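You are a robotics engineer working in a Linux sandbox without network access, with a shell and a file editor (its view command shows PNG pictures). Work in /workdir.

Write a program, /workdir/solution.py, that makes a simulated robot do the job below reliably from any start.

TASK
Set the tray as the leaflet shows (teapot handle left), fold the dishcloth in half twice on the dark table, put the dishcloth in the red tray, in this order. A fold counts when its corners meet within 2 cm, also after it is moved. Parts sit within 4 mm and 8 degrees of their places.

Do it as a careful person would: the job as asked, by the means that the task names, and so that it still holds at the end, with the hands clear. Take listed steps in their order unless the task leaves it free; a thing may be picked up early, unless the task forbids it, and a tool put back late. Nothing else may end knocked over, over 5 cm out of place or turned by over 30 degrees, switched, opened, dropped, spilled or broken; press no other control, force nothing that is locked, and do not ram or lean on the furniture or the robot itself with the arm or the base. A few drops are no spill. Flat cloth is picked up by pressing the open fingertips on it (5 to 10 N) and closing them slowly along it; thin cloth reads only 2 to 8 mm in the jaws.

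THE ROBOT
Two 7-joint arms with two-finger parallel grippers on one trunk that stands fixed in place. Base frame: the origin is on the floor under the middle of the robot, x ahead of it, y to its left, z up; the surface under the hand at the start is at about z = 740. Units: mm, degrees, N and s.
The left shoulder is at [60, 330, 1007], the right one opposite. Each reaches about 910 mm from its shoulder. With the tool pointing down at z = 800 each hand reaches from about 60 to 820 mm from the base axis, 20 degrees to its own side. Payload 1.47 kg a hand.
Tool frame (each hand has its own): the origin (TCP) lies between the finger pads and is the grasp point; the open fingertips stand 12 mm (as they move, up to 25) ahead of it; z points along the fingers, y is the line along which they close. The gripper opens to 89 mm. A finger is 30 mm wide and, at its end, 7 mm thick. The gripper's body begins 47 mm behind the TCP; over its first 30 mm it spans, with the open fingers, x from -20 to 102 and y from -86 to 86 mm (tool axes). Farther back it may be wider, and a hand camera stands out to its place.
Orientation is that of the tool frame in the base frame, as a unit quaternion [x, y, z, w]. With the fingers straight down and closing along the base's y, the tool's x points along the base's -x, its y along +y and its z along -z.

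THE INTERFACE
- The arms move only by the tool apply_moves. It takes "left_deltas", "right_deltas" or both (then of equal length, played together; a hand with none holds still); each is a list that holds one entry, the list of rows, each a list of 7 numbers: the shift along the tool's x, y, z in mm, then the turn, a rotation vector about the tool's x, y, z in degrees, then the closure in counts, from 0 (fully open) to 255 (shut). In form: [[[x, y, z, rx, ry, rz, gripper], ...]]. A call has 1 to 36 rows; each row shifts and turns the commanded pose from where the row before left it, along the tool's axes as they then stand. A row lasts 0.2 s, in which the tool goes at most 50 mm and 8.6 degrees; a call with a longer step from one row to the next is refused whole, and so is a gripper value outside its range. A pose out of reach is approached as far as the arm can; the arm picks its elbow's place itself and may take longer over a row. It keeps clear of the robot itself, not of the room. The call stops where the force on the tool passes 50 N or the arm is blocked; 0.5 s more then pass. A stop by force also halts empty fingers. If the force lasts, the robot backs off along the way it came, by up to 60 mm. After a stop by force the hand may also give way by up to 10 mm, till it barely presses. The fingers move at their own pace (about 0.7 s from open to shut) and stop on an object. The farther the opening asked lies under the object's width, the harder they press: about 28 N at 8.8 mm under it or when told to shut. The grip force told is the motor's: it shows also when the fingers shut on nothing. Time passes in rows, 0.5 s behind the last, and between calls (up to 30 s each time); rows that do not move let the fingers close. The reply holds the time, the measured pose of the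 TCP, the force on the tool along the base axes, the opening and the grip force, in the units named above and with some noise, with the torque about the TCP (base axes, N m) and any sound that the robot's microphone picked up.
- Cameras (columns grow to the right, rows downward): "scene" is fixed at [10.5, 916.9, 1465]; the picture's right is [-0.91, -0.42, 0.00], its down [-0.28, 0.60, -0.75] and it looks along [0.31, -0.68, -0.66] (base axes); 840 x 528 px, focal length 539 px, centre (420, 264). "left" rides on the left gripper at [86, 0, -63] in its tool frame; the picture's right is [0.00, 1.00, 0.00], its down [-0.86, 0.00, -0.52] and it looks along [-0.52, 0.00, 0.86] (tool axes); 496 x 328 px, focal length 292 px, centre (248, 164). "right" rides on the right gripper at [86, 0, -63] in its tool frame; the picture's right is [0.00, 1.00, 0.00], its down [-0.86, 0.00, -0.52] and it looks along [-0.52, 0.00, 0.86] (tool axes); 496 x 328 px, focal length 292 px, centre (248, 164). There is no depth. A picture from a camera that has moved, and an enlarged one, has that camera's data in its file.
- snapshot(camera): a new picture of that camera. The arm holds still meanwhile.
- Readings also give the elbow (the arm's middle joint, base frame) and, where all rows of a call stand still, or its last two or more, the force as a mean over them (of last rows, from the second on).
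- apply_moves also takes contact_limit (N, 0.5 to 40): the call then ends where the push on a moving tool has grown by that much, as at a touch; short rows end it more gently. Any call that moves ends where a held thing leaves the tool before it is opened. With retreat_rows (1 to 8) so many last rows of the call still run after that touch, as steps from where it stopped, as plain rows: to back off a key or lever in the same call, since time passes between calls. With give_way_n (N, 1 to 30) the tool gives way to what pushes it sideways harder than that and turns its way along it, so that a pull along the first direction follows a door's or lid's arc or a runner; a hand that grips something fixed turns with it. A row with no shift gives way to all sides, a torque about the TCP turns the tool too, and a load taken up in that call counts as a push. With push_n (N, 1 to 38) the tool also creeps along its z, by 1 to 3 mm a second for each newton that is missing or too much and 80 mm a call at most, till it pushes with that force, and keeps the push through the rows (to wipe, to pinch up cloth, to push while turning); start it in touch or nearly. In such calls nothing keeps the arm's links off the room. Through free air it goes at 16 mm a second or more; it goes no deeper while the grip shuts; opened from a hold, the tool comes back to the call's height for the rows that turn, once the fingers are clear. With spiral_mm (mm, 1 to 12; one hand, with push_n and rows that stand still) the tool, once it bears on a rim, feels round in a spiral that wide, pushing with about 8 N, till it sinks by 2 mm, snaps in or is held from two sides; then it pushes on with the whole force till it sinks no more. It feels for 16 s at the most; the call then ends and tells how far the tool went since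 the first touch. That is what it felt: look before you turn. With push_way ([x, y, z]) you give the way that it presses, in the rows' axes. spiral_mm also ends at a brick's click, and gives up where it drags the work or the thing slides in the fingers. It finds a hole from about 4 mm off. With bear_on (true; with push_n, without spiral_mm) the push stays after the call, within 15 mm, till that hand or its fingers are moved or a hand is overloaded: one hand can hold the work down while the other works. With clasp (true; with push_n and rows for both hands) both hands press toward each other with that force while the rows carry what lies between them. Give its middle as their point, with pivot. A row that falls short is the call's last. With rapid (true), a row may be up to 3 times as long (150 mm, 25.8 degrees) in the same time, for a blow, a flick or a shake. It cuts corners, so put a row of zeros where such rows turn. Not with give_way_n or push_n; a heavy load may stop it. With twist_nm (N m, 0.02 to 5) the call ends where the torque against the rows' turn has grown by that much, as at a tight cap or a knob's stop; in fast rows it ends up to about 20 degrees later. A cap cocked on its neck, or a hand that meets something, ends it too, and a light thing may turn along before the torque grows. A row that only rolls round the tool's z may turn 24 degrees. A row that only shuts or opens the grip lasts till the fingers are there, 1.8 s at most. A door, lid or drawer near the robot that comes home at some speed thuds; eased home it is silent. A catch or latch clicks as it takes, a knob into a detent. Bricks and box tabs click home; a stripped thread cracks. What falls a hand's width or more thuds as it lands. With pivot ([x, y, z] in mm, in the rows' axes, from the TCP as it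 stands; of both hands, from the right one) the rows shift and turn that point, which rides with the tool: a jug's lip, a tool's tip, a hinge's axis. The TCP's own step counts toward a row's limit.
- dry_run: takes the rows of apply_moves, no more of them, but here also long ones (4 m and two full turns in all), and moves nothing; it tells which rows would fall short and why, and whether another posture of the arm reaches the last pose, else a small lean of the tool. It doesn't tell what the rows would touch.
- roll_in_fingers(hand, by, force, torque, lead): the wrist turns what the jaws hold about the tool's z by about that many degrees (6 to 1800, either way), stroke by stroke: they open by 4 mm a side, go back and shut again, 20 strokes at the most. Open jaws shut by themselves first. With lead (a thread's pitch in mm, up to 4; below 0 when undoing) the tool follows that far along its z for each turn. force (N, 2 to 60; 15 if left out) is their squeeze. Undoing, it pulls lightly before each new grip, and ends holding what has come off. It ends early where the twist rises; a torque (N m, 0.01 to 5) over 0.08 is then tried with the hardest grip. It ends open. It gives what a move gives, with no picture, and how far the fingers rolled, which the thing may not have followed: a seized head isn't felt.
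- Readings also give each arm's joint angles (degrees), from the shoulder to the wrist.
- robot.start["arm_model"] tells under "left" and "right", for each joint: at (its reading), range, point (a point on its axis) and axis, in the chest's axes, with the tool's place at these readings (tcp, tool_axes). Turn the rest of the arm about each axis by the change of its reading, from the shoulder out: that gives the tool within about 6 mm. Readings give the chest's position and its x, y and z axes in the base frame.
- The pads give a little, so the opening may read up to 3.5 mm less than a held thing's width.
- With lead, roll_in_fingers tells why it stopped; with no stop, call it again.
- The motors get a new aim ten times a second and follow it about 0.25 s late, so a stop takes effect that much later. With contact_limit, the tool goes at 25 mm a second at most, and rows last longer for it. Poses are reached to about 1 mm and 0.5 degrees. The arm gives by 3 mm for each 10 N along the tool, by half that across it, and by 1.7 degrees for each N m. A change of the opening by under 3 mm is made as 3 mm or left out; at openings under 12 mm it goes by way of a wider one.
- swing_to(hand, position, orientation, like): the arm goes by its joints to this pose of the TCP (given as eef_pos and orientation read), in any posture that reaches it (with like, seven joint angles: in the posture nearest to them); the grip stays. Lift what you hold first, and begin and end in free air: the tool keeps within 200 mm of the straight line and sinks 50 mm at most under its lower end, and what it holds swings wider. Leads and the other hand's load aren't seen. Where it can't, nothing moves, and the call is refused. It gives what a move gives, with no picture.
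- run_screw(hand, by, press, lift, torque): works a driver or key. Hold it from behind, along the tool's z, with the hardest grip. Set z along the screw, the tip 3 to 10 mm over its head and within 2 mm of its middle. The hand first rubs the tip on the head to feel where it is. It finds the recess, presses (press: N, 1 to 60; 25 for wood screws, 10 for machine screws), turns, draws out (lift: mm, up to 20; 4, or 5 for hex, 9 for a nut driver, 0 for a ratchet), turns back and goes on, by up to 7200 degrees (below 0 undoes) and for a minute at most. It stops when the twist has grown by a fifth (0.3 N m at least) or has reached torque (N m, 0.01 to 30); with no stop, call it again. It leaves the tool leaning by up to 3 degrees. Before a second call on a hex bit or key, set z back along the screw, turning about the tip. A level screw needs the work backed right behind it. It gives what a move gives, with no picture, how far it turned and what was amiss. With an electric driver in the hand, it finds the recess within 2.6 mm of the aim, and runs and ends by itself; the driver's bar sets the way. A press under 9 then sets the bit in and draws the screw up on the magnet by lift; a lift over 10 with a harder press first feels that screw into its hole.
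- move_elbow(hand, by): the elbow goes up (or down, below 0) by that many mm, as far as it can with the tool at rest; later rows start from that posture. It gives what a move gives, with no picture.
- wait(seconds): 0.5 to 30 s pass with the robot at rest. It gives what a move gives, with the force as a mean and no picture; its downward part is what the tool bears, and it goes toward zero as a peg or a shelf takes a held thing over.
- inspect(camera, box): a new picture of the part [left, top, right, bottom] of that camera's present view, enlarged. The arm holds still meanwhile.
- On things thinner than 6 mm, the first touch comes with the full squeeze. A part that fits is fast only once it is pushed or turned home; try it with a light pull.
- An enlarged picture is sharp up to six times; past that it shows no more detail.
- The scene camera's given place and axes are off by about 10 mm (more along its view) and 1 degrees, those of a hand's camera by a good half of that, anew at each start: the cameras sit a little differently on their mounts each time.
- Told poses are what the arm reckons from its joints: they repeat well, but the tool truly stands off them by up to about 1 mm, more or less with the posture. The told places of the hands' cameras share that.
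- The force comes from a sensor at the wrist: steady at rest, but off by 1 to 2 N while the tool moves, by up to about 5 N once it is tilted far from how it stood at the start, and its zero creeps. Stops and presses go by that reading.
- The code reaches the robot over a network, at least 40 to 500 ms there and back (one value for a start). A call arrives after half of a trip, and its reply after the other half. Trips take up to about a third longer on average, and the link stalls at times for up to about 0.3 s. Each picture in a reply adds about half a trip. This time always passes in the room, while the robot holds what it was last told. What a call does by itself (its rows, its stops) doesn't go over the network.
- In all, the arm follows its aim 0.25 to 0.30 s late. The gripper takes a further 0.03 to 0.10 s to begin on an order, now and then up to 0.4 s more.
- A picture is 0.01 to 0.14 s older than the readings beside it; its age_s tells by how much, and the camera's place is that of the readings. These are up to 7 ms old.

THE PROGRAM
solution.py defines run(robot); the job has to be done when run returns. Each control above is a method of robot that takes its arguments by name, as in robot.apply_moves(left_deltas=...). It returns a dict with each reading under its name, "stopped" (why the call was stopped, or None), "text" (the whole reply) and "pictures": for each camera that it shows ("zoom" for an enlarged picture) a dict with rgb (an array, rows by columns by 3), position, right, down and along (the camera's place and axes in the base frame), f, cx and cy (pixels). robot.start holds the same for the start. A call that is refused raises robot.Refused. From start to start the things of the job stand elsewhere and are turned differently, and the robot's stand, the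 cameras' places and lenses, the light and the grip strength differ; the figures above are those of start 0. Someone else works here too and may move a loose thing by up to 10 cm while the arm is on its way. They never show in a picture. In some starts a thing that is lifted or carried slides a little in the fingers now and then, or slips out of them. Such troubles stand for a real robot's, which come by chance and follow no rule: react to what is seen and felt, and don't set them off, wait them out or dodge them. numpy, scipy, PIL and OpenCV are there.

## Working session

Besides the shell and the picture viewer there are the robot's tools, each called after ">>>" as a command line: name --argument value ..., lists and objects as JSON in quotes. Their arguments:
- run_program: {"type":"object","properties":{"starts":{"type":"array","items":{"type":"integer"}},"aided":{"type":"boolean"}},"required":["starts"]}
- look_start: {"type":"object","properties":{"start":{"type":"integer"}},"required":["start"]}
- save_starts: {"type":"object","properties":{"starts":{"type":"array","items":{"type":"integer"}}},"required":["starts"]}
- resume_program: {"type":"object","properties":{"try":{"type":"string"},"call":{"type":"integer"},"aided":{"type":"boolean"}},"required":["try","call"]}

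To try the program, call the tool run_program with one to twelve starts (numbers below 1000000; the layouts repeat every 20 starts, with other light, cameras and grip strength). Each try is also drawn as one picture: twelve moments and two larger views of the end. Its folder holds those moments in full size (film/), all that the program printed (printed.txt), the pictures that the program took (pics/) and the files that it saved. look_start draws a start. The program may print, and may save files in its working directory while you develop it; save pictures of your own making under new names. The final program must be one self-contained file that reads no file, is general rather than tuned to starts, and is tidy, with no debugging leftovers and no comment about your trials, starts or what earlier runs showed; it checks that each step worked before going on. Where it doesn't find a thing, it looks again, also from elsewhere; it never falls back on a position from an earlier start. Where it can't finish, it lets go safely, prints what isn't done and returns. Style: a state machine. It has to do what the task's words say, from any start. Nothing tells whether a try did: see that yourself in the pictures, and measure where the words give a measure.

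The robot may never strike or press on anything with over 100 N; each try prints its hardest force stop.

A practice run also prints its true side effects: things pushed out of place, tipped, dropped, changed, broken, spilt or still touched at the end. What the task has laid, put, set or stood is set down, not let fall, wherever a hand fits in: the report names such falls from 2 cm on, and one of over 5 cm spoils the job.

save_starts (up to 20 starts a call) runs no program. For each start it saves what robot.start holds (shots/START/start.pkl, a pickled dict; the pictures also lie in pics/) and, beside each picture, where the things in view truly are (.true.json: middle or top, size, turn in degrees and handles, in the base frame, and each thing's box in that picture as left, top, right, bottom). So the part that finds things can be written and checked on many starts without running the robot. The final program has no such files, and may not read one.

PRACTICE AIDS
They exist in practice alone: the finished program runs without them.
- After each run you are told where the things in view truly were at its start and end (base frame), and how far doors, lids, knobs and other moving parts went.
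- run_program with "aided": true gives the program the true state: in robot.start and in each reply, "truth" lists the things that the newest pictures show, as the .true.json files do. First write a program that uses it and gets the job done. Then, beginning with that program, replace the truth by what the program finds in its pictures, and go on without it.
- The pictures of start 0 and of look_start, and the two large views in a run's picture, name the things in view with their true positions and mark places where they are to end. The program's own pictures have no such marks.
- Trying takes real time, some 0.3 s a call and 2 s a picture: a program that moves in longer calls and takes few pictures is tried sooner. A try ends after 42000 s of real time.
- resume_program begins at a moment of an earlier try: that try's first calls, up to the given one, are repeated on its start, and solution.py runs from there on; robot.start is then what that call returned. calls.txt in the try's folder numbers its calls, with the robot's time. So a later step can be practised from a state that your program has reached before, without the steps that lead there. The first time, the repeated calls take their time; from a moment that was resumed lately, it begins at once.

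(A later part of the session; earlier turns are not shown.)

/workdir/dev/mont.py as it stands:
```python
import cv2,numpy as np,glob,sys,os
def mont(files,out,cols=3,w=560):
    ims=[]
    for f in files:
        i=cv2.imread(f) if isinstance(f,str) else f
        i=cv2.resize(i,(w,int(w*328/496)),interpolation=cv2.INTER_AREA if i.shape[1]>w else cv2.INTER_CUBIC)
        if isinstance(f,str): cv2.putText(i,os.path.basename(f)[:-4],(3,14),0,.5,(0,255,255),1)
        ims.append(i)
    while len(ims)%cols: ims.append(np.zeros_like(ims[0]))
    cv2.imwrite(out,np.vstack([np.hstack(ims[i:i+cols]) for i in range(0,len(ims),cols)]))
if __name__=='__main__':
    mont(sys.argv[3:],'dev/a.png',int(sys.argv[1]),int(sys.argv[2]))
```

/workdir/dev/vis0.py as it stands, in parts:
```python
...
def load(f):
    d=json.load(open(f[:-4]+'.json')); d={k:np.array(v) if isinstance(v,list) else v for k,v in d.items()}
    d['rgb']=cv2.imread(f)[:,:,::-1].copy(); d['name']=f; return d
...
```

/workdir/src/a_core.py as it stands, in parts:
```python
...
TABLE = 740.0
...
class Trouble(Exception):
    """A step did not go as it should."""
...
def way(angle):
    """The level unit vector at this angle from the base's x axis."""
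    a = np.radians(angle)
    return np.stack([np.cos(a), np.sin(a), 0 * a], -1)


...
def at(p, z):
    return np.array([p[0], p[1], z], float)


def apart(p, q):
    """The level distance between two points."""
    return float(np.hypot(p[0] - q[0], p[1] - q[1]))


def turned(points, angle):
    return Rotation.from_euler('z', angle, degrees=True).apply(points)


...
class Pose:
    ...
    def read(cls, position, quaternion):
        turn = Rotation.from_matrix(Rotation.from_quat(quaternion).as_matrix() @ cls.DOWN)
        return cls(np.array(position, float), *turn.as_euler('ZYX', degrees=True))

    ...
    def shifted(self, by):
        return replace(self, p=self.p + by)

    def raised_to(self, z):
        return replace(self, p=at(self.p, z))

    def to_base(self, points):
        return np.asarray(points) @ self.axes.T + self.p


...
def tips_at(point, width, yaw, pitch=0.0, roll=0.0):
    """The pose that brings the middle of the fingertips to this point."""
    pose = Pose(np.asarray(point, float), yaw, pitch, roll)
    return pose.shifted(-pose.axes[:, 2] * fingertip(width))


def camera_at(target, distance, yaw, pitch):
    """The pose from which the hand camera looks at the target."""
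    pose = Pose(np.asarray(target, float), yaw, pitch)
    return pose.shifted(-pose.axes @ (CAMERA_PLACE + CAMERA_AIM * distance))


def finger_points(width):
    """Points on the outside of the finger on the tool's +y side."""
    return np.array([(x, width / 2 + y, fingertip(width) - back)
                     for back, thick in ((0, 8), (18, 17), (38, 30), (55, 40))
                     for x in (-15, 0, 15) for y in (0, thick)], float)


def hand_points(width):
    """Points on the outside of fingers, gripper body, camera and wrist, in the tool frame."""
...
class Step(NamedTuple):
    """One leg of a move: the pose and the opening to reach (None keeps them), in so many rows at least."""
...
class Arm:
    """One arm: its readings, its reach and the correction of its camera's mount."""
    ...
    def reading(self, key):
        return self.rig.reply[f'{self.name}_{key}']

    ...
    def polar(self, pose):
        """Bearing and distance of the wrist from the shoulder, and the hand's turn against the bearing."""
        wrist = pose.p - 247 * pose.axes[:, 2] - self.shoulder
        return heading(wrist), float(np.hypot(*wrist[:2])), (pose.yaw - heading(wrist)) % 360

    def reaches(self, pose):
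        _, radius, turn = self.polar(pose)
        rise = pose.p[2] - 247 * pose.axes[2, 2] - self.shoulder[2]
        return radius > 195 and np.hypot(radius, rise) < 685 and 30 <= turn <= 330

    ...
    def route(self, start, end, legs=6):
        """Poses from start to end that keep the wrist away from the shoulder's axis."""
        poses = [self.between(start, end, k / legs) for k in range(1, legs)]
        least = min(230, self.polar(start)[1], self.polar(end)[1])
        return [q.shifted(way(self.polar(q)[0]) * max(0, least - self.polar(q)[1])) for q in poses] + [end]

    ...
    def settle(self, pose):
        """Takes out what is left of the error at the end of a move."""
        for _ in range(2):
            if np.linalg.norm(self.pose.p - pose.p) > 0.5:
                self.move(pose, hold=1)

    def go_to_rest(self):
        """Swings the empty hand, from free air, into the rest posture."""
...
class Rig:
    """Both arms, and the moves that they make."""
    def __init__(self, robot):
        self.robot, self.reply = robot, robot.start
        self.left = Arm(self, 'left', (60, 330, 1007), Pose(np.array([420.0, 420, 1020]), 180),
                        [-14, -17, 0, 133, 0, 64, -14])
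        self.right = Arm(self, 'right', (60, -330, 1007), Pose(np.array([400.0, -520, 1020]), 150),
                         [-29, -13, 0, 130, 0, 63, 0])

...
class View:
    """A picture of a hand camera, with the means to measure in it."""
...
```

```bash
cd /workdir; python3 - <<'E'
s=open('src/a_core.py').read()
s=s.replace("[-14, -17, 0, 133, 0, 64, -14]","[-14, -21, 0, 129, 0, 72, -14]").replace("[-29, -13, 0, 130, 0, 63, 0]","[-29, -17, 0, 126, 0, 71, 1]")
s=s.replace("return radius > 195 and np.hypot(radius, rise) < 685 and 30 <= turn <= 330","return radius > 170 and 232 < np.hypot(radius, rise) < 685 and 30 <= turn <= 330").replace("min(230, self","min(245, self")
open('src/a_core.py','w').write(s)
E
cat > src/b_things.py <<'E'


# ---------------------------------------------------------------- the tea things

@dataclass(frozen=True)
class Kind:
    """The shape of a round part. Heights count from its foot."""
    name: str
    width: float        # across the place where it is gripped
    grip: float         # height of the fingertips in that grip
    rim: tuple          # radius and height of the circle that the cameras measure
    hull: tuple         # upright cylinders (x, y, radius, top) that enclose it

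    @property
    def top(self):
        return max(c[3] for c in self.hull)


TEAPOT = Kind('teapot', 68.6, 56.5, (34.3, 64), (
    (0, 0, 46, 44), (0, 0, 40, 52), (0, 0, 34.3, 64),
    (55, 0, 10, 51), (70, 0, 11, 57), (85, 0, 13, 64), (0, -50, 9, 50), (0, -63, 8, 61)))
STRAINER = Kind('strainer', 59, 30, (29.5, 36), ((0, 0, 29.5, 36),))
TEAPOT_LID = Kind('teapot lid', 18, 17, (29.5, 9.5), ((0, 0, 29.5, 12), (0, 0, 9, 32)))
CADDY = Kind('caddy', 50.5, 33, (21.6, 70), ((0, 0, 25.5, 70),))
CADDY_LID = Kind('caddy lid', 52, 5, (25.5, 20), ((0, 0, 26, 20),))
CUP = Kind('cup', 48.5, 32, (24.5, 50), ((0, 0, 24.5, 50),))

TRAY_HALF = np.array([87.0, 135.0])
TRAY_FLOOR, RING_TOP = TABLE + 6, TABLE + 12.4
RINGS = np.array([(34, 20, 34.2), (40, -88.2, 28.7),                    # x, y and radius on the tray
                  (-52.3, 96, 23.7), (-52.3, 32, 23.7), (-52.3, -32, 23.7), (-52.3, -96, 23.7)])


@dataclass(eq=False)
class Part:
    """A part where it stands; turn is the heading of the teapot's handle."""
    kind: Kind
    foot: np.ndarray
    turn: float = 0.0
    placed: bool = False

    def hull(self):
        hull = np.array(self.kind.hull, float)
        centres = turned(hull[:, :3] * [1, 1, 0], self.turn) + self.foot
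        return np.c_[centres[:, :2], hull[:, 2], hull[:, 3] + self.foot[2]]

    def underside(self):
        """Points that bound the part from below while it is carried."""
        return np.array([at(c, self.foot[2]) + c[2] * way(a) for c in self.hull() for a in range(0, 360, 45)])


@dataclass
class Tray:
    centre: np.ndarray
    turn: float = 0.0

    def ring(self, index, z=RING_TOP):
        return at(self.centre + turned(at(RINGS[index], 0), self.turn), z)

    def hull(self):
        spots = [(x, y, 0) for x in np.linspace(-79, 79, 10) for y in np.linspace(-127, 127, 15)]
        return np.array([(x, y, 10, TABLE + 16) for x, y, _ in turned(spots, self.turn) + self.centre])


def clearance(points, hulls):
    """The least gap between the points and the upright cylinders."""
    beside = np.linalg.norm(points[:, None, :2] - hulls[:, :2], axis=2) - hulls[:, 2]
    return float(np.maximum(beside, points[:, None, 2] - hulls[:, 3]).min())


def opening_for(kind):
    return min(kind.width + 16, 84)


def hand_gap(pose, width, hulls):
    """The room round a hand at this pose; the fingers may come nearer to things than the rest."""
    points = pose.to_base(hand_points(width))
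    fingers = 2 * len(finger_points(width))
    return min(clearance(points[:fingers], hulls), clearance(points[fingers:], hulls) / 2,
               (points[fingers:, 2].min() - TABLE) / 2)


def grasp_pose(part, yaw, pitch):
    return tips_at(part.foot + Z * part.kind.grip, part.kind.width, yaw, pitch)


def plan_grasp(arm, part, goal, hulls):
    """Chooses the hand's pitch, and its yaws for taking the part and for setting it down as the goal."""
    def merit(thing, yaw, pitch, width):
        pose = grasp_pose(thing, yaw, pitch)
        if not (arm.reaches(pose) and arm.reaches(pose.shifted(Z * 90))):
            return -1e3
        return min(hand_gap(pose, width, hulls), 14) - abs(arm.polar(pose)[2] - 180) / 100

    if part.kind is TEAPOT:
        offsets = [side + skew for side in (90, 270) for skew in range(-30, 31, 15)]
        takes, puts = np.add(offsets, part.turn), np.add(offsets, goal.turn)
    else:
        takes = puts = np.arange(0, 360, 10.0)
    best = None
    for pitch in (0, 10, -10, 20, -20, 30):
        take = np.array([merit(part, yaw, pitch, opening_for(part.kind)) for yaw in takes])
        put = np.array([merit(goal, yaw, pitch, part.kind.width + 8) for yaw in puts])
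        score = np.minimum.outer(take, put) + np.add.outer(take, put) / 4 - abs(pitch) / 3
        if part.kind is TEAPOT:
            score = np.where(np.eye(len(takes)), score, -1e4)
        i, j = np.unravel_index(score.argmax(), score.shape)
        if best is None or score[i, j] > best[0]:
            best = score[i, j], min(take[i], put[j]), takes[i], puts[j], pitch
        if best[0] > 18 - (abs(pitch) + 10) / 3:
            break
    if best[1] < -3:
        raise Trouble(f'there is no room or reach to move the {part.kind.name}')
    return best[2:]


def travel(arm, goal, hulls, load=None, width=None):
    """Goes up, across and down to the goal, as low as the things on the way allow."""
    start = arm.pose
    points = hand_points(max(arm.width, width or 0))
    if load is not None:
        points = np.vstack([points, (load.underside() - start.p) @ start.axes])
    for height in np.arange(min(start.p[2], goal.p[2]), TABLE + 340, 15).tolist() + [TABLE + 340]:
        ends = [q.raised_to(max(height, q.p[2])) for q in (start, goal)]
        if all(clearance(q.to_base(points), hulls) > 18 for q in arm.route(*ends, 18)[:-1]):
            break
    stop = arm.move(ends[0], *[Step(q, width) for q in arm.route(*ends)], goal, pace=40, hold=1)
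    if stop:
        raise Trouble(f'the way was not free ({stop})')
E
cat > dev/devtools.py <<'E'


import pickle
META=[]
def log(*a):
    with open('log.txt','a') as f: print(*[np.round(x,1).tolist() if isinstance(x,(np.ndarray,float,np.floating)) else x for x in a],file=f)
TRUTH={}
_look=Arm.look
def look(self,label=''):
    r=self.rig.robot.snapshot(camera=self.name); p=dict(r['pictures'][self.name]); v=View(p,self)
    p['rgb']=cv2.imencode('.png',np.asarray(p['rgb'],np.uint8))[1]
    import inspect as I
    META.append(dict(label=label or I.stack()[1].function,pic=p,truth=r.get('truth'),pose=(self.reading('eef_pos'),self.reading('orientation')),width=self.width,arm=self.name,mount=self.mount.copy(),t=r.get('time_s')))
    self.rig.truth=r.get('truth')
    return v
Arm.look=look
def dump(): pickle.dump(META,open('meta.pkl','wb'))
_move=Rig.move
def move(self,paths,*a,**k):
    s=_move(self,paths,*a,**k)
    if s and ('contact_limit' not in k or 'short' in s): log('STOP',self.reply['time_s'],s[:120],[(m.name,m.pose.p.round().tolist(),np.round(m.reading('joint angles')).tolist()) for m in paths],[l[:150] for l in self.reply['text'].split('\n') if 'reach' in l])
    for l in self.reply['text'].split('\n'):
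        if 'sound' in l.lower() or 'thud' in l or 'click' in l: log('SOUND',self.reply['time_s'],l[:100])
    return s
Rig.move=move
E
cat > dev/f1.py <<'E'
KINDS={'clay teapot':TEAPOT,'tea strainer':STRAINER,'teapot lid':TEAPOT_LID,'green tea caddy':CADDY,'caddy lid':CADDY_LID,'tasting cup':CUP}
def tpart(t):
    k=KINDS[t['name']]; f=at(t['centre'],t['foot_top_z'][0])
    return Part(k,f+turned([12.8,26.7,0],t['yaw']),t['yaw']-90) if k is TEAPOT else Part(k,f)
def run(robot):
    try: job(robot)
    finally: dump()
def job(robot):
    rig=Rig(robot); L=rig.left
    rig.right.go_to_rest(); L.go_to_rest()
    T={}
    def see(label):
        L.look(label)
        for t in rig.truth: T[(t['name'],tuple(np.round(np.array(t.get('centre',t.get('top')))/1)))]=t
    def view(P,d,yaw,pitch,label):
        L.move(*L.route(L.pose,camera_at(P,d,yaw,pitch)),hold=1); see(label)
    view([460,230,740],520,180,28,'over')
    tray=Tray(at([t for t in T.values() if t['name']=='bamboo tea tray'][0]['centre'],0)); c=at(tray.centre,745)
    view(c+[110,0,0],480,180,40,'far')
    view(c+[-30,230,0],430,180,28,'left')
    view(c+[-140,-90,0],400,180,20,'near')
    view(c+[0,50,0],300,270,20,'tray'); view(c+[0,0,0],230,180,10,'tray'); view(c+[-20,-40,0],300,80,20,'tray')
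    parts=[tpart(t) for t in T.values() if t['name'] in KINDS]; log(len(parts),'parts')
    fixed=[tray.hull()]
    for t in T.values():
        if 'leaflet' in t['name']:
            g=np.array([(x,y,0) for x in np.linspace(-90,90,10) for y in np.linspace(-200,200,17)]); P=turned(g,t['yaw']+90)+t['centre']
            fixed.append(np.c_[P[:,:2],np.full(len(P),14),740+(g[:,0]+106)*1.37])
    def hulls(*but): return np.vstack(fixed+[p.hull() for p in parts if p not in but])
    pot=lambda z: tray.ring(0,TRAY_FLOOR+z)
    plan=[(TEAPOT,pot(0)),(STRAINER,pot(30)),(TEAPOT_LID,pot(59)),(CADDY,tray.ring(1,TRAY_FLOOR)),(CADDY_LID,tray.ring(1,TRAY_FLOOR+53))]+[(CUP,tray.ring(i,TRAY_FLOOR)) for i in (5,4,3,2)]
    for kind,foot in plan:
        part=min([p for p in parts if p.kind is kind and not p.placed],key=lambda p:apart(p.foot,foot)); goal=Part(kind,foot,90)
        others=hulls(part,*[p for p in parts if p.placed and apart(p.foot,foot)<10])
        a,b,pitch=plan_grasp(L,part,goal,others); w=opening_for(kind)
        g=grasp_pose(part,a,pitch); e=grasp_pose(goal,b,pitch)
        log('==',kind.name,rig.reply['time_s'],a,b,pitch,'gaps',hand_gap(g,w,others),hand_gap(e,kind.width+8,others))
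        travel(L,g.shifted(Z*(kind.top-kind.grip+70)),hulls(),width=w); L.look('hover '+kind.name)
        for t in rig.truth:
            if KINDS.get(t['name']) is kind and apart(tpart(t).foot,part.foot)<120 and apart(tpart(t).foot,tray.centre)>100 and (kind is not CUP or min(apart(tpart(t).foot,p.foot) for p in parts if p is not part)>10):
                q=tpart(t)
                if apart(q.foot,part.foot)>3: log('MOVED',q.foot-part.foot)
                part.foot,part.turn=q.foot,q.turn; g=grasp_pose(part,a,pitch)
        L.move(g.shifted(Z*(kind.top-kind.grip+15)),hold=1); e0=L.pose.p-g.shifted(Z*(kind.top-kind.grip+15)).p; L.settle(g.shifted(Z*(kind.top-kind.grip+15))); L.look('pre '+kind.name)
        s=L.move(g,pace=5,contact_limit=6); log(' err',e0,L.pose.p-g.p,s and s[:60])
        L.move(Step(width=kind.width-7,rows=2),hold=2); log(' w',L.width,L.reading('finger_force'),L.reading('force'))
        L.move(g.shifted(Z*20),pace=10,hold=2); L.look('lifted '+kind.name); log(' w',L.width,L.reading('force'))
        part.foot=part.foot+Z*20
        up={STRAINER:55,TEAPOT_LID:35,CADDY_LID:45}.get(kind,35)
        travel(L,e.shifted(Z*up),hulls(part),load=part); L.look('carry '+kind.name)
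        low={STRAINER:38,TEAPOT_LID:12,CADDY_LID:21}.get(kind,11)
        L.move(e.shifted(Z*low),hold=1); e0=L.pose.p-e.shifted(Z*low).p; L.settle(e.shifted(Z*low)); e1=L.pose.p-e.shifted(Z*low).p; L.look('low '+kind.name)
        s=L.move(e.shifted(-Z*5),pace=2.5,contact_limit=5); log(' put',e0,e1,L.pose.p-e.p,L.reading('force'),'w',L.width,s and s[:60])
        if kind is CADDY_LID:
            L.move(Step(rows=12),push_n=15); log(' pushed',L.pose.p-e.p,L.reading('force'))
        L.move(Step(width=kind.width+8),hold=2); L.move(L.pose.shifted(Z*(kind.top-kind.grip+60)),pace=20,hold=1); L.look('after '+kind.name)
        part.foot,part.turn,part.placed=foot,90,True
        for t in rig.truth:
            if KINDS.get(t['name']) is kind and apart(tpart(t).foot,foot)<30: log(' true',tpart(t).foot-foot,t['yaw'],t['tilt'],np.round(L.reading('joint angles')).astype(int).tolist())
    view(c+[0,0,0],300,180,25,'end')
E
cat src/a_core.py src/b_things.py dev/devtools.py dev/f1.py > solution.py; python3 -c "import solution"
```

```text
(no output)
```

>>> run_program --starts '[10,17]' --aided true

```text
start 10: the program ran to its end; ended at 304 s after 197 calls; force stops 0; side effects: none; picture: runs/020_start10/film.png
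truly, at the start (base frame, mm): clay teapot middle [274.0, 381.0, 772.0], turned -10.0 degrees; tea strainer middle [231.0, 251.0, 758.0], turned 99.0 degrees; teapot lid middle [244.0, 170.0, 756.0], turned 87.0 degrees; green tea caddy middle [549.0, 506.0, 775.0], turned -78.0 degrees; caddy lid middle [341.0, 224.0, 750.0], turned 95.0 degrees; tasting cup middle [314.0, 514.0, 765.0], turned -79.0 degrees; tasting cup middle [650.0, 605.0, 765.0], turned -61.0 degrees; tasting cup middle [459.0, 543.0, 765.0], turned 46.0 degrees; tasting cup middle [344.0, 623.0, 765.0], turned 60.0 degrees; dishcloth middle [428.0, -33.0, 741.0], its own corners [[243.0, 98.0, 741.0], [261.0, -175.0, 741.0], [604.0, -158.0, 741.0], [586.0, 115.0, 742.0]], 100% lying open; dark table top [530.0, 100.0, 740.0], turned -90.0 degrees; towel basket top [400.0, -300.0, 745.0], turned -90.0 degrees; bamboo tea tray middle [485.0, 325.0, 748.0], turned -90.0 degrees; tea tray leaflet middle [721.0, 326.0, 873.0], turned -96.0 degrees; red tray middle [400.0, -300.0, 755.0], turned -90.0 degrees
truly, at the end (base frame, mm): clay teapot middle [531.0, 371.0, 780.0], turned -179.0 degrees; teapot lid middle [519.0, 345.0, 823.0], turned 128.0 degrees; green tea caddy middle [526.0, 237.0, 783.0], turned 172.0 degrees; caddy lid middle [526.0, 237.0, 814.0], turned 106.0 degrees; tasting cup middle [433.0, 228.0, 773.0], turned -139.0 degrees; tasting cup middle [433.0, 422.0, 773.0], turned -62.0 degrees; tasting cup middle [432.0, 293.0, 773.0], turned -93.0 degrees; tasting cup middle [432.0, 357.0, 773.0], turned 140.0 degrees; dishcloth middle [428.0, -33.0, 741.0], its own corners [[243.0, 98.0, 741.0], [261.0, -175.0, 741.0], [604.0, -158.0, 741.0], [586.0, 115.0, 742.0]],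 100% lying open; dark table top [530.0, 100.0, 740.0], turned -90.0 degrees; towel basket top [400.0, -300.0, 745.0], turned -90.0 degrees; bamboo tea tray middle [485.0, 325.0, 748.0], turned -90.0 degrees; tea tray leaflet middle [721.0, 326.0, 873.0], turned -96.0 degrees; red tray middle [400.0, -300.0, 755.0], turned -90.0 degrees

start 17: the program ran to its end; ended at 242 s after 182 calls; force stops 0; side effects: none; picture: runs/020_start17/film.png
truly, at the start (base frame, mm): clay teapot middle [321.0, 373.0, 772.0], turned 178.0 degrees; tea strainer middle [252.0, 240.0, 758.0], turned 30.0 degrees; teapot lid middle [259.0, 61.0, 756.0], turned 88.0 degrees; green tea caddy middle [300.0, 145.0, 775.0], turned 61.0 degrees; caddy lid middle [342.0, 68.0, 750.0], turned 90.0 degrees; tasting cup middle [366.0, 505.0, 765.0], turned -35.0 degrees; tasting cup middle [478.0, 514.0, 765.0], turned -155.0 degrees; tasting cup middle [460.0, 422.0, 765.0], turned -156.0 degrees; tasting cup middle [706.0, 375.0, 765.0], turned 77.0 degrees; dishcloth middle [437.0, -130.0, 741.0], its own corners [[260.0, 12.0, 741.0], [261.0, -261.0, 741.0], [605.0, -265.0, 741.0], [603.0, 9.0, 742.0]], 100% lying open; dark table top [530.0, 0.0, 740.0], turned -90.0 degrees; towel basket top [400.0, -400.0, 745.0], turned -90.0 degrees; bamboo tea tray middle [485.0, 225.0, 748.0], turned -90.0 degrees; tea tray leaflet middle [718.0, 90.0, 873.0], turned -96.0 degrees; red tray middle [400.0, -400.0, 755.0], turned -90.0 degrees
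truly, at the end (base frame, mm): clay teapot middle [532.0, 272.0, 780.0], turned 180.0 degrees; tea strainer middle [519.0, 245.0, 796.0], turned 159.0 degrees; teapot lid middle [519.0, 244.0, 823.0], turned 167.0 degrees; green tea caddy middle [525.0, 136.0, 783.0], turned 63.0 degrees; caddy lid middle [525.0, 136.0, 814.0], turned 104.0 degrees; tasting cup middle [432.0, 193.0, 773.0], turned -175.0 degrees; tasting cup middle [433.0, 256.0, 773.0], turned -46.0 degrees; tasting cup middle [432.0, 129.0, 773.0], turned 164.0 degrees; tasting cup middle [432.0, 321.0, 773.0], turned 77.0 degrees; dishcloth middle [437.0, -130.0, 741.0], its own corners [[260.0, 12.0, 741.0], [261.0, -261.0, 741.0], [605.0, -265.0, 741.0], [603.0, 9.0, 742.0]], 100% lying open; dark table top [530.0, 0.0, 740.0], turned -90.0 degrees; towel basket top [400.0, -400.0, 745.0], turned -90.0 degrees; bamboo tea tray middle [485.0, 225.0, 748.0], turned -90.0 degrees; red tray middle [400.0, -400.0, 755.0], turned -90.0 degrees; tea tray leaflet middle [718.0, 90.0, 873.0], turned -96.0 degrees
```

```bash
cd /workdir; cut -c1-170 runs/020_start10/log.txt; grep -E "==|put|push|STOP|MOV|SOU|true" runs/020_start17/log.txt | cut -c1-130
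cat > dev/meta.py <<'E'
import sys,pickle,cv2,numpy as np; sys.path.insert(0,'dev')
from mont import mont
def meta(run):
    M=pickle.load(open(f'runs/{run}/meta.pkl','rb'))
    for m in M: m['pic']['rgb']=cv2.imdecode(m['pic']['rgb'],1)
    return M
if __name__=='__main__':
    M=meta(sys.argv[1]); ims=[]
    for i in eval(sys.argv[4]):
        im=M[i]['pic']['rgb'][:,:,::-1].copy(); cv2.putText(im,f"{i} {M[i]['label']}",(3,16),0,.6,(0,255,255),1); ims.append(im)
    mont(ims,'dev/a.png',int(sys.argv[2]),int(sys.argv[3]))
E
python3 dev/meta.py 020_start10 4 496 "[0,1,2,3,4,5,6,-1]"
```

```text
9 parts
== teapot 31.1 -40.0 150 0 gaps 29.7 21.5
 err [-0.9, 0.4, -0.3] [0.5, -0.1, 0.1] None
 w 67.3 16.4 [-2.6, -1.2, 6.6]
 w 67.3 [-0.2, 0.2, -2.2]
 put [-0.1, -0.3, -0.7] [-0.7, -0.7, 0.6] [-0.4, 0.0, 4.0] [-1.5, 0.5, 0.9] w 67.3 stopped in row 5 (left hand): the force on the tool changed 
 true [-0.3, -0.9, 2.0] -179.0 0 [-57, 6, 56, 126, -6, 51, -28]
== strainer 66.8 160.0 180.0 -10 gaps 18.4 19.6
 err [-0.1, -0.5, 0.6] [-0.7, -0.9, 0.2] None
 w 58.8 17.2 [-0.3, 0.2, 0.2]
 w 58.8 [-0.2, 0.3, 0.2]
 put [0.5, 0.3, 0.1] [-0.4, 0.8, 0.2] [0.5, -0.8, 8.1] [-0.3, -0.2, 0.8] w 58.8 stopped in row 15 (left hand): the force on the tool changed
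 true [1.0, 0.0, 2.0] 118.0 0 [-36, 12, 36, 114, -8, 66, 5]
== teapot lid 96.7 140.0 180.0 0 gaps 34.8 25.7
 err [-0.2, -0.3, 0.5] [0.0, 0.1, -0.7] None
 w 17.8 16.4 [0.0, 0.1, 0.2]
 w 17.8 [-0.2, 0.0, -0.4]
 put [-0.4, -0.5, -0.2] [-0.3, -0.5, -0.3] [-0.4, 0.4, 0.8] [-0.2, 0.3, 0.4] w 17.8 stopped in row 7 (left hand): the force on the tool changed 
 true [0.0, 0.0, 2.0] 128.0 0 [-32, 1, 30, 123, 0, 56, -2]
== caddy 125.4 240.0 130.0 0 gaps 16.8 14.9
 err [-0.5, -0.1, -0.6] [-0.4, 0.0, -0.0] None
 w 50.7 21.8 [-0.1, 0.2, 0.1]
 w 50.7 [-0.1, 0.2, -0.5]
 put [-0.1, -0.5, 0.5] [0.2, 0.0, -0.4] [0.7, 0.1, 2.5] [-0.2, 0.2, 0.6] w 50.7 stopped in row 7 (left hand): the force on the tool changed 
 true [0.0, 0.2, 2.0] 171.0 0 [-25, 7, 38, 122, -5, 53, -35]
== caddy lid 155.4 160.0 170.0 0 gaps 23.7 18.3
 err [-0.6, -0.9, 0.4] [-0.2, 0.1, 0.3] None
 w 51.4 17.0 [0.0, 0.2, 0.2]
 w 51.4 [-0.2, 0.1, 0.0]
 put [-0.6, -0.4, 0.3] [0.1, 0.4, -0.8] [0.0, 0.2, 14.1] [0.0, 0.0, -0.7] w 51.4 stopped in row 5 (left hand): the force on the tool changed 
 pushed [2.4, -0.1, -2.1] [-1.5, -0.1, 9.6]
 true [1.0, 0.2, 5.0] 106.0 0 [-30, 8, 42, 123, -7, 51, 6]
== cup 184.5 220.0 160.0 0 gaps 26.2 14.7
 err [0.3, -0.4, 0.6] [-0.1, 0.3, 0.1] None
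 w 48.5 16.5 [-0.3, 0.0, 0.2]
 w 48.5 [0.0, 0.0, -0.5]
 put [-0.6, -0.4, -0.3] [0.2, -0.9, -0.4] [-0.1, -0.1, 2.6] [0.1, 0.1, -0.5] w 48.5 stopped in row 5 (left hand): the force on the tool changed 
 true [0.3, -1.0, 2.0] -139.0 0 [-23, -11, 38, 142, 10, 48, -12]
== cup 212.3 210.0 70.0 0 gaps 16.2 14.7
 err [-0.2, -0.5, 0.6] [-0.4, -0.1, -0.5] None
 w 48.5 16.9 [-0.4, 0.0, 0.2]
 w 48.5 [-0.4, 0.0, -0.4]
 put [0.3, -0.5, 0.7] [0.3, 0.5, 0.5] [-0.3, 0.3, 2.0] [-0.4, 0.0, -0.1] w 48.5 stopped in row 7 (left hand): the force on the tool changed 
 true [-0.7, 0.0, 2.0] -93.0 0 [-21, -13, 27, 144, 8, 48, -110]
== cup 241.9 230.0 310.0 0 gaps 43.2 7.2
 err [0.1, -0.2, -0.4] [-0.2, 0.1, -1.0] None
 w 48.5 16.9 [-0.1, 0.0, 0.1]
 w 48.5 [-0.1, -0.1, -0.3]
 put [0.8, -0.3, 0.2] [-0.2, 0.4, -0.2] [-0.1, -0.7, 1.6] [0.1, -0.3, -0.1] w 48.5 stopped in row 6 (left hand): the force on the tool changed 
 true [-0.7, 0.0, 2.0] 140.0 0 [-46, -15, 42, 144, 14, 48, 115]
== cup 270.6 270.0 270.0 0 gaps 16.4 15.7
 err [0.5, -1.1, 0.1] [0.2, -0.6, -0.4] None
 w 47.7 16.2 [-0.1, -0.2, 0.1]
 w 47.7 [0.0, -0.1, -0.6]
 put [0.0, 0.4, -0.4] [-0.5, -0.2, -0.5] [0.3, 0.6, 2.0] [0.0, 0.2, -0.3] w 47.7 stopped in row 6 (left hand): the force on the tool changed 
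 true [0.3, 1.0, 2.0] -62.0 0 [-58, -13, 44, 142, 12, 48, 67]
== teapot 27.9 178.0 180 0 gaps 36.5 26.1
 put [0.0, -0.1, -0.4] [0.0, -0.1, -0.4] [0.2, 0.3, 3.8] [0.0, -0.3, -2.3] w 65.5 stopped in row 6 (left hand): the force on the t
 true [0.2, 0.3, 2.0] 180.0 0 [-53, 11, 66, 124, -12, 52, 20]
== strainer 47.6 40.0 170.0 10 gaps 14.0 37.3
 put [-0.1, 0.3, -0.2] [-0.1, 0.3, -0.2] [-0.1, -0.3, 8.5] [0.4, -0.8, 0.1] w 58.1 stopped in row 15 (left hand): the force on the
 true [0.0, 0.0, 2.0] 159.0 0 [-61, -8, 71, 134, 11, 39, -8]
== teapot lid 73.7 90.0 170.0 0 gaps 14.9 32.4
 put [-0.4, -0.7, -0.4] [0.7, 0.0, 0.6] [0.1, -0.9, 1.2] [-0.2, -0.1, 0.4] w 17.8 stopped in row 8 (left hand): the force on the t
 true [-1.0, -1.0, 2.0] 167.0 0 [-58, 6, 70, 122, -7, 56, 6]
== caddy 96.2 140.0 140.0 0 gaps 40.7 16.1
 put [-1.0, -0.3, -0.0] [0.4, -0.1, -0.1] [0.5, -0.1, 2.1] [0.0, -0.2, 0.2] w 50.0 stopped in row 6 (left hand): the force on the 
 true [0.0, -0.8, 2.0] 61.0 0 [-96, -25, 112, 114, 27, 60, -37]
== caddy lid 119.2 150.0 160.0 0 gaps 16.4 18.5
 put [0.1, 0.0, -0.1] [0.1, 0.0, -0.1] [0.8, 0.2, 7.9] [0.7, -0.4, -0.6] w 50.8 stopped in row 8 (left hand): the force on the too
 pushed [2.0, -0.7, 1.0] [-3.9, 0.5, 13.9]
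 true [0.0, -0.8, 5.0] 104.0 0 [-95, -26, 111, 115, 28, 58, -18]
== cup 143.0 190.0 150.0 0 gaps 16.2 14.7
 put [0.5, 0.8, 0.2] [0.4, 0.6, 0.0] [0.4, -0.4, 2.3] [0.7, -0.5, 0.1] w 48.3 stopped in row 6 (left hand): the force on the tool 
 true [-0.7, 0.0, 2.0] 164.0 0 [-58, -22, 84, 133, 27, 52, -22]
== cup 166.6 210.0 70.0 0 gaps 26.2 14.7
 put [0.3, 0.8, -0.9] [-0.1, -0.5, 0.3] [0.2, 0.3, 1.9] [0.4, 0.0, 0.7] w 48.3 stopped in row 6 (left hand): the force on the tool
 true [-0.7, 0.0, 2.0] -175.0 0 [-40, -13, 59, 139, 14, 49, -101]
== cup 191.8 200.0 310.0 0 gaps 43.2 7.2
 put [-0.1, -0.1, 0.3] [-0.1, -0.1, 0.3] [0.5, -0.7, 1.9] [0.2, -0.4, -0.6] w 47.9 stopped in row 6 (left hand): the force on the 
 true [0.3, -1.0, 2.0] -46.0 0 [-53, -22, 62, 142, 24, 51, 122]
== cup 217.0 270.0 270.0 0 gaps 13.6 15.7
 put [0.2, 1.0, 0.5] [-0.1, -0.1, 0.3] [0.0, -0.3, 2.8] [0.0, -0.6, 0.2] w 48.3 stopped in row 6 (left hand): the force on the too
 true [-0.7, 0.0, 2.0] 77.0 0 [-115, 24, 118, 143, -28, 53, 113]
```

View /workdir/dev/a.png

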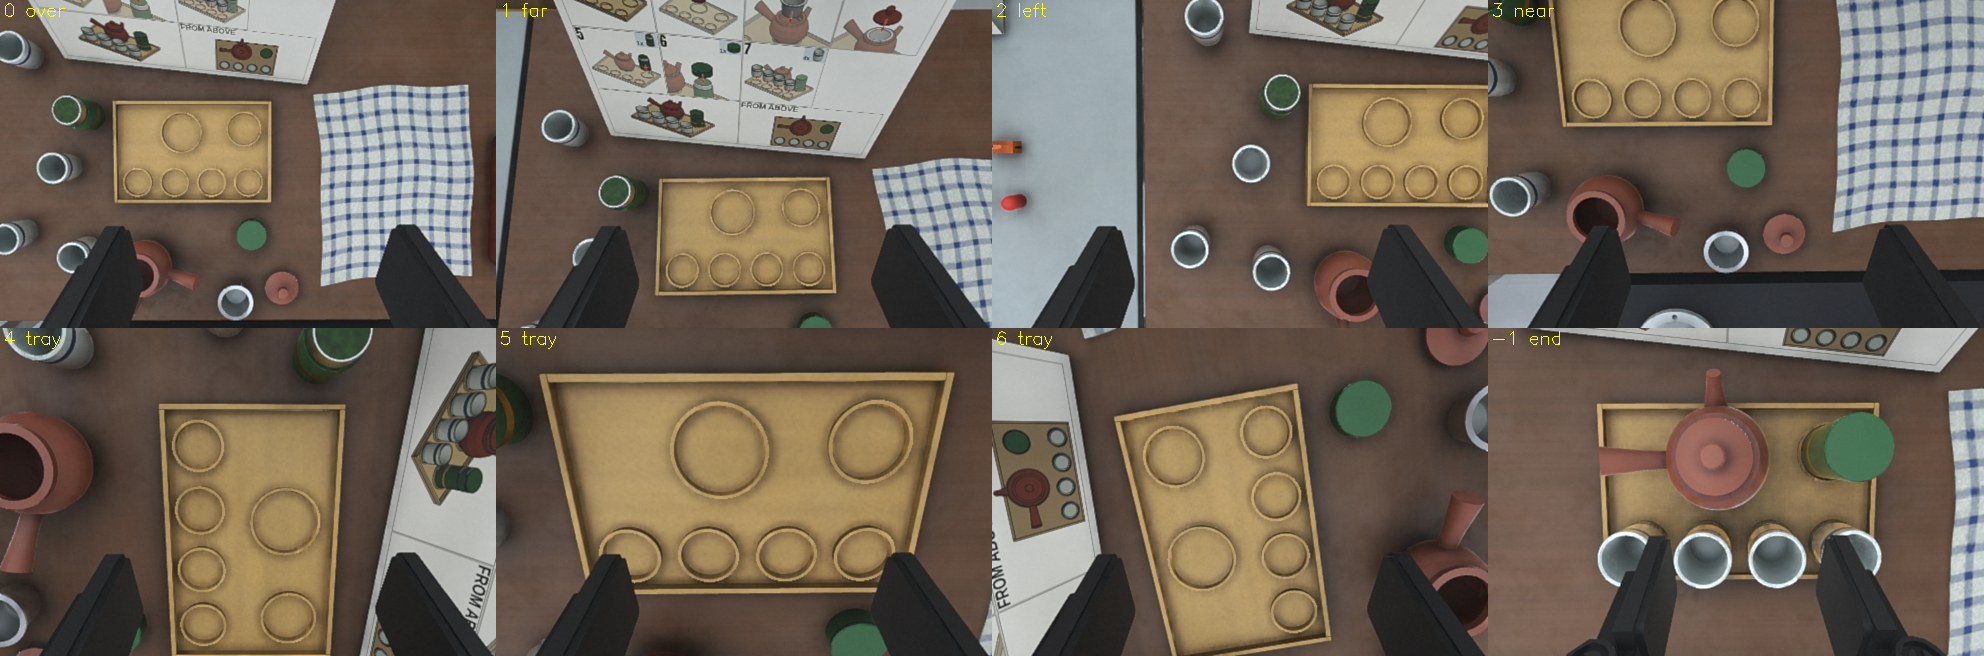

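```bash
cd /workdir; python3 dev/meta.py 020_start10 6 330 "range(7,43)"
```

```text
(no output)
```

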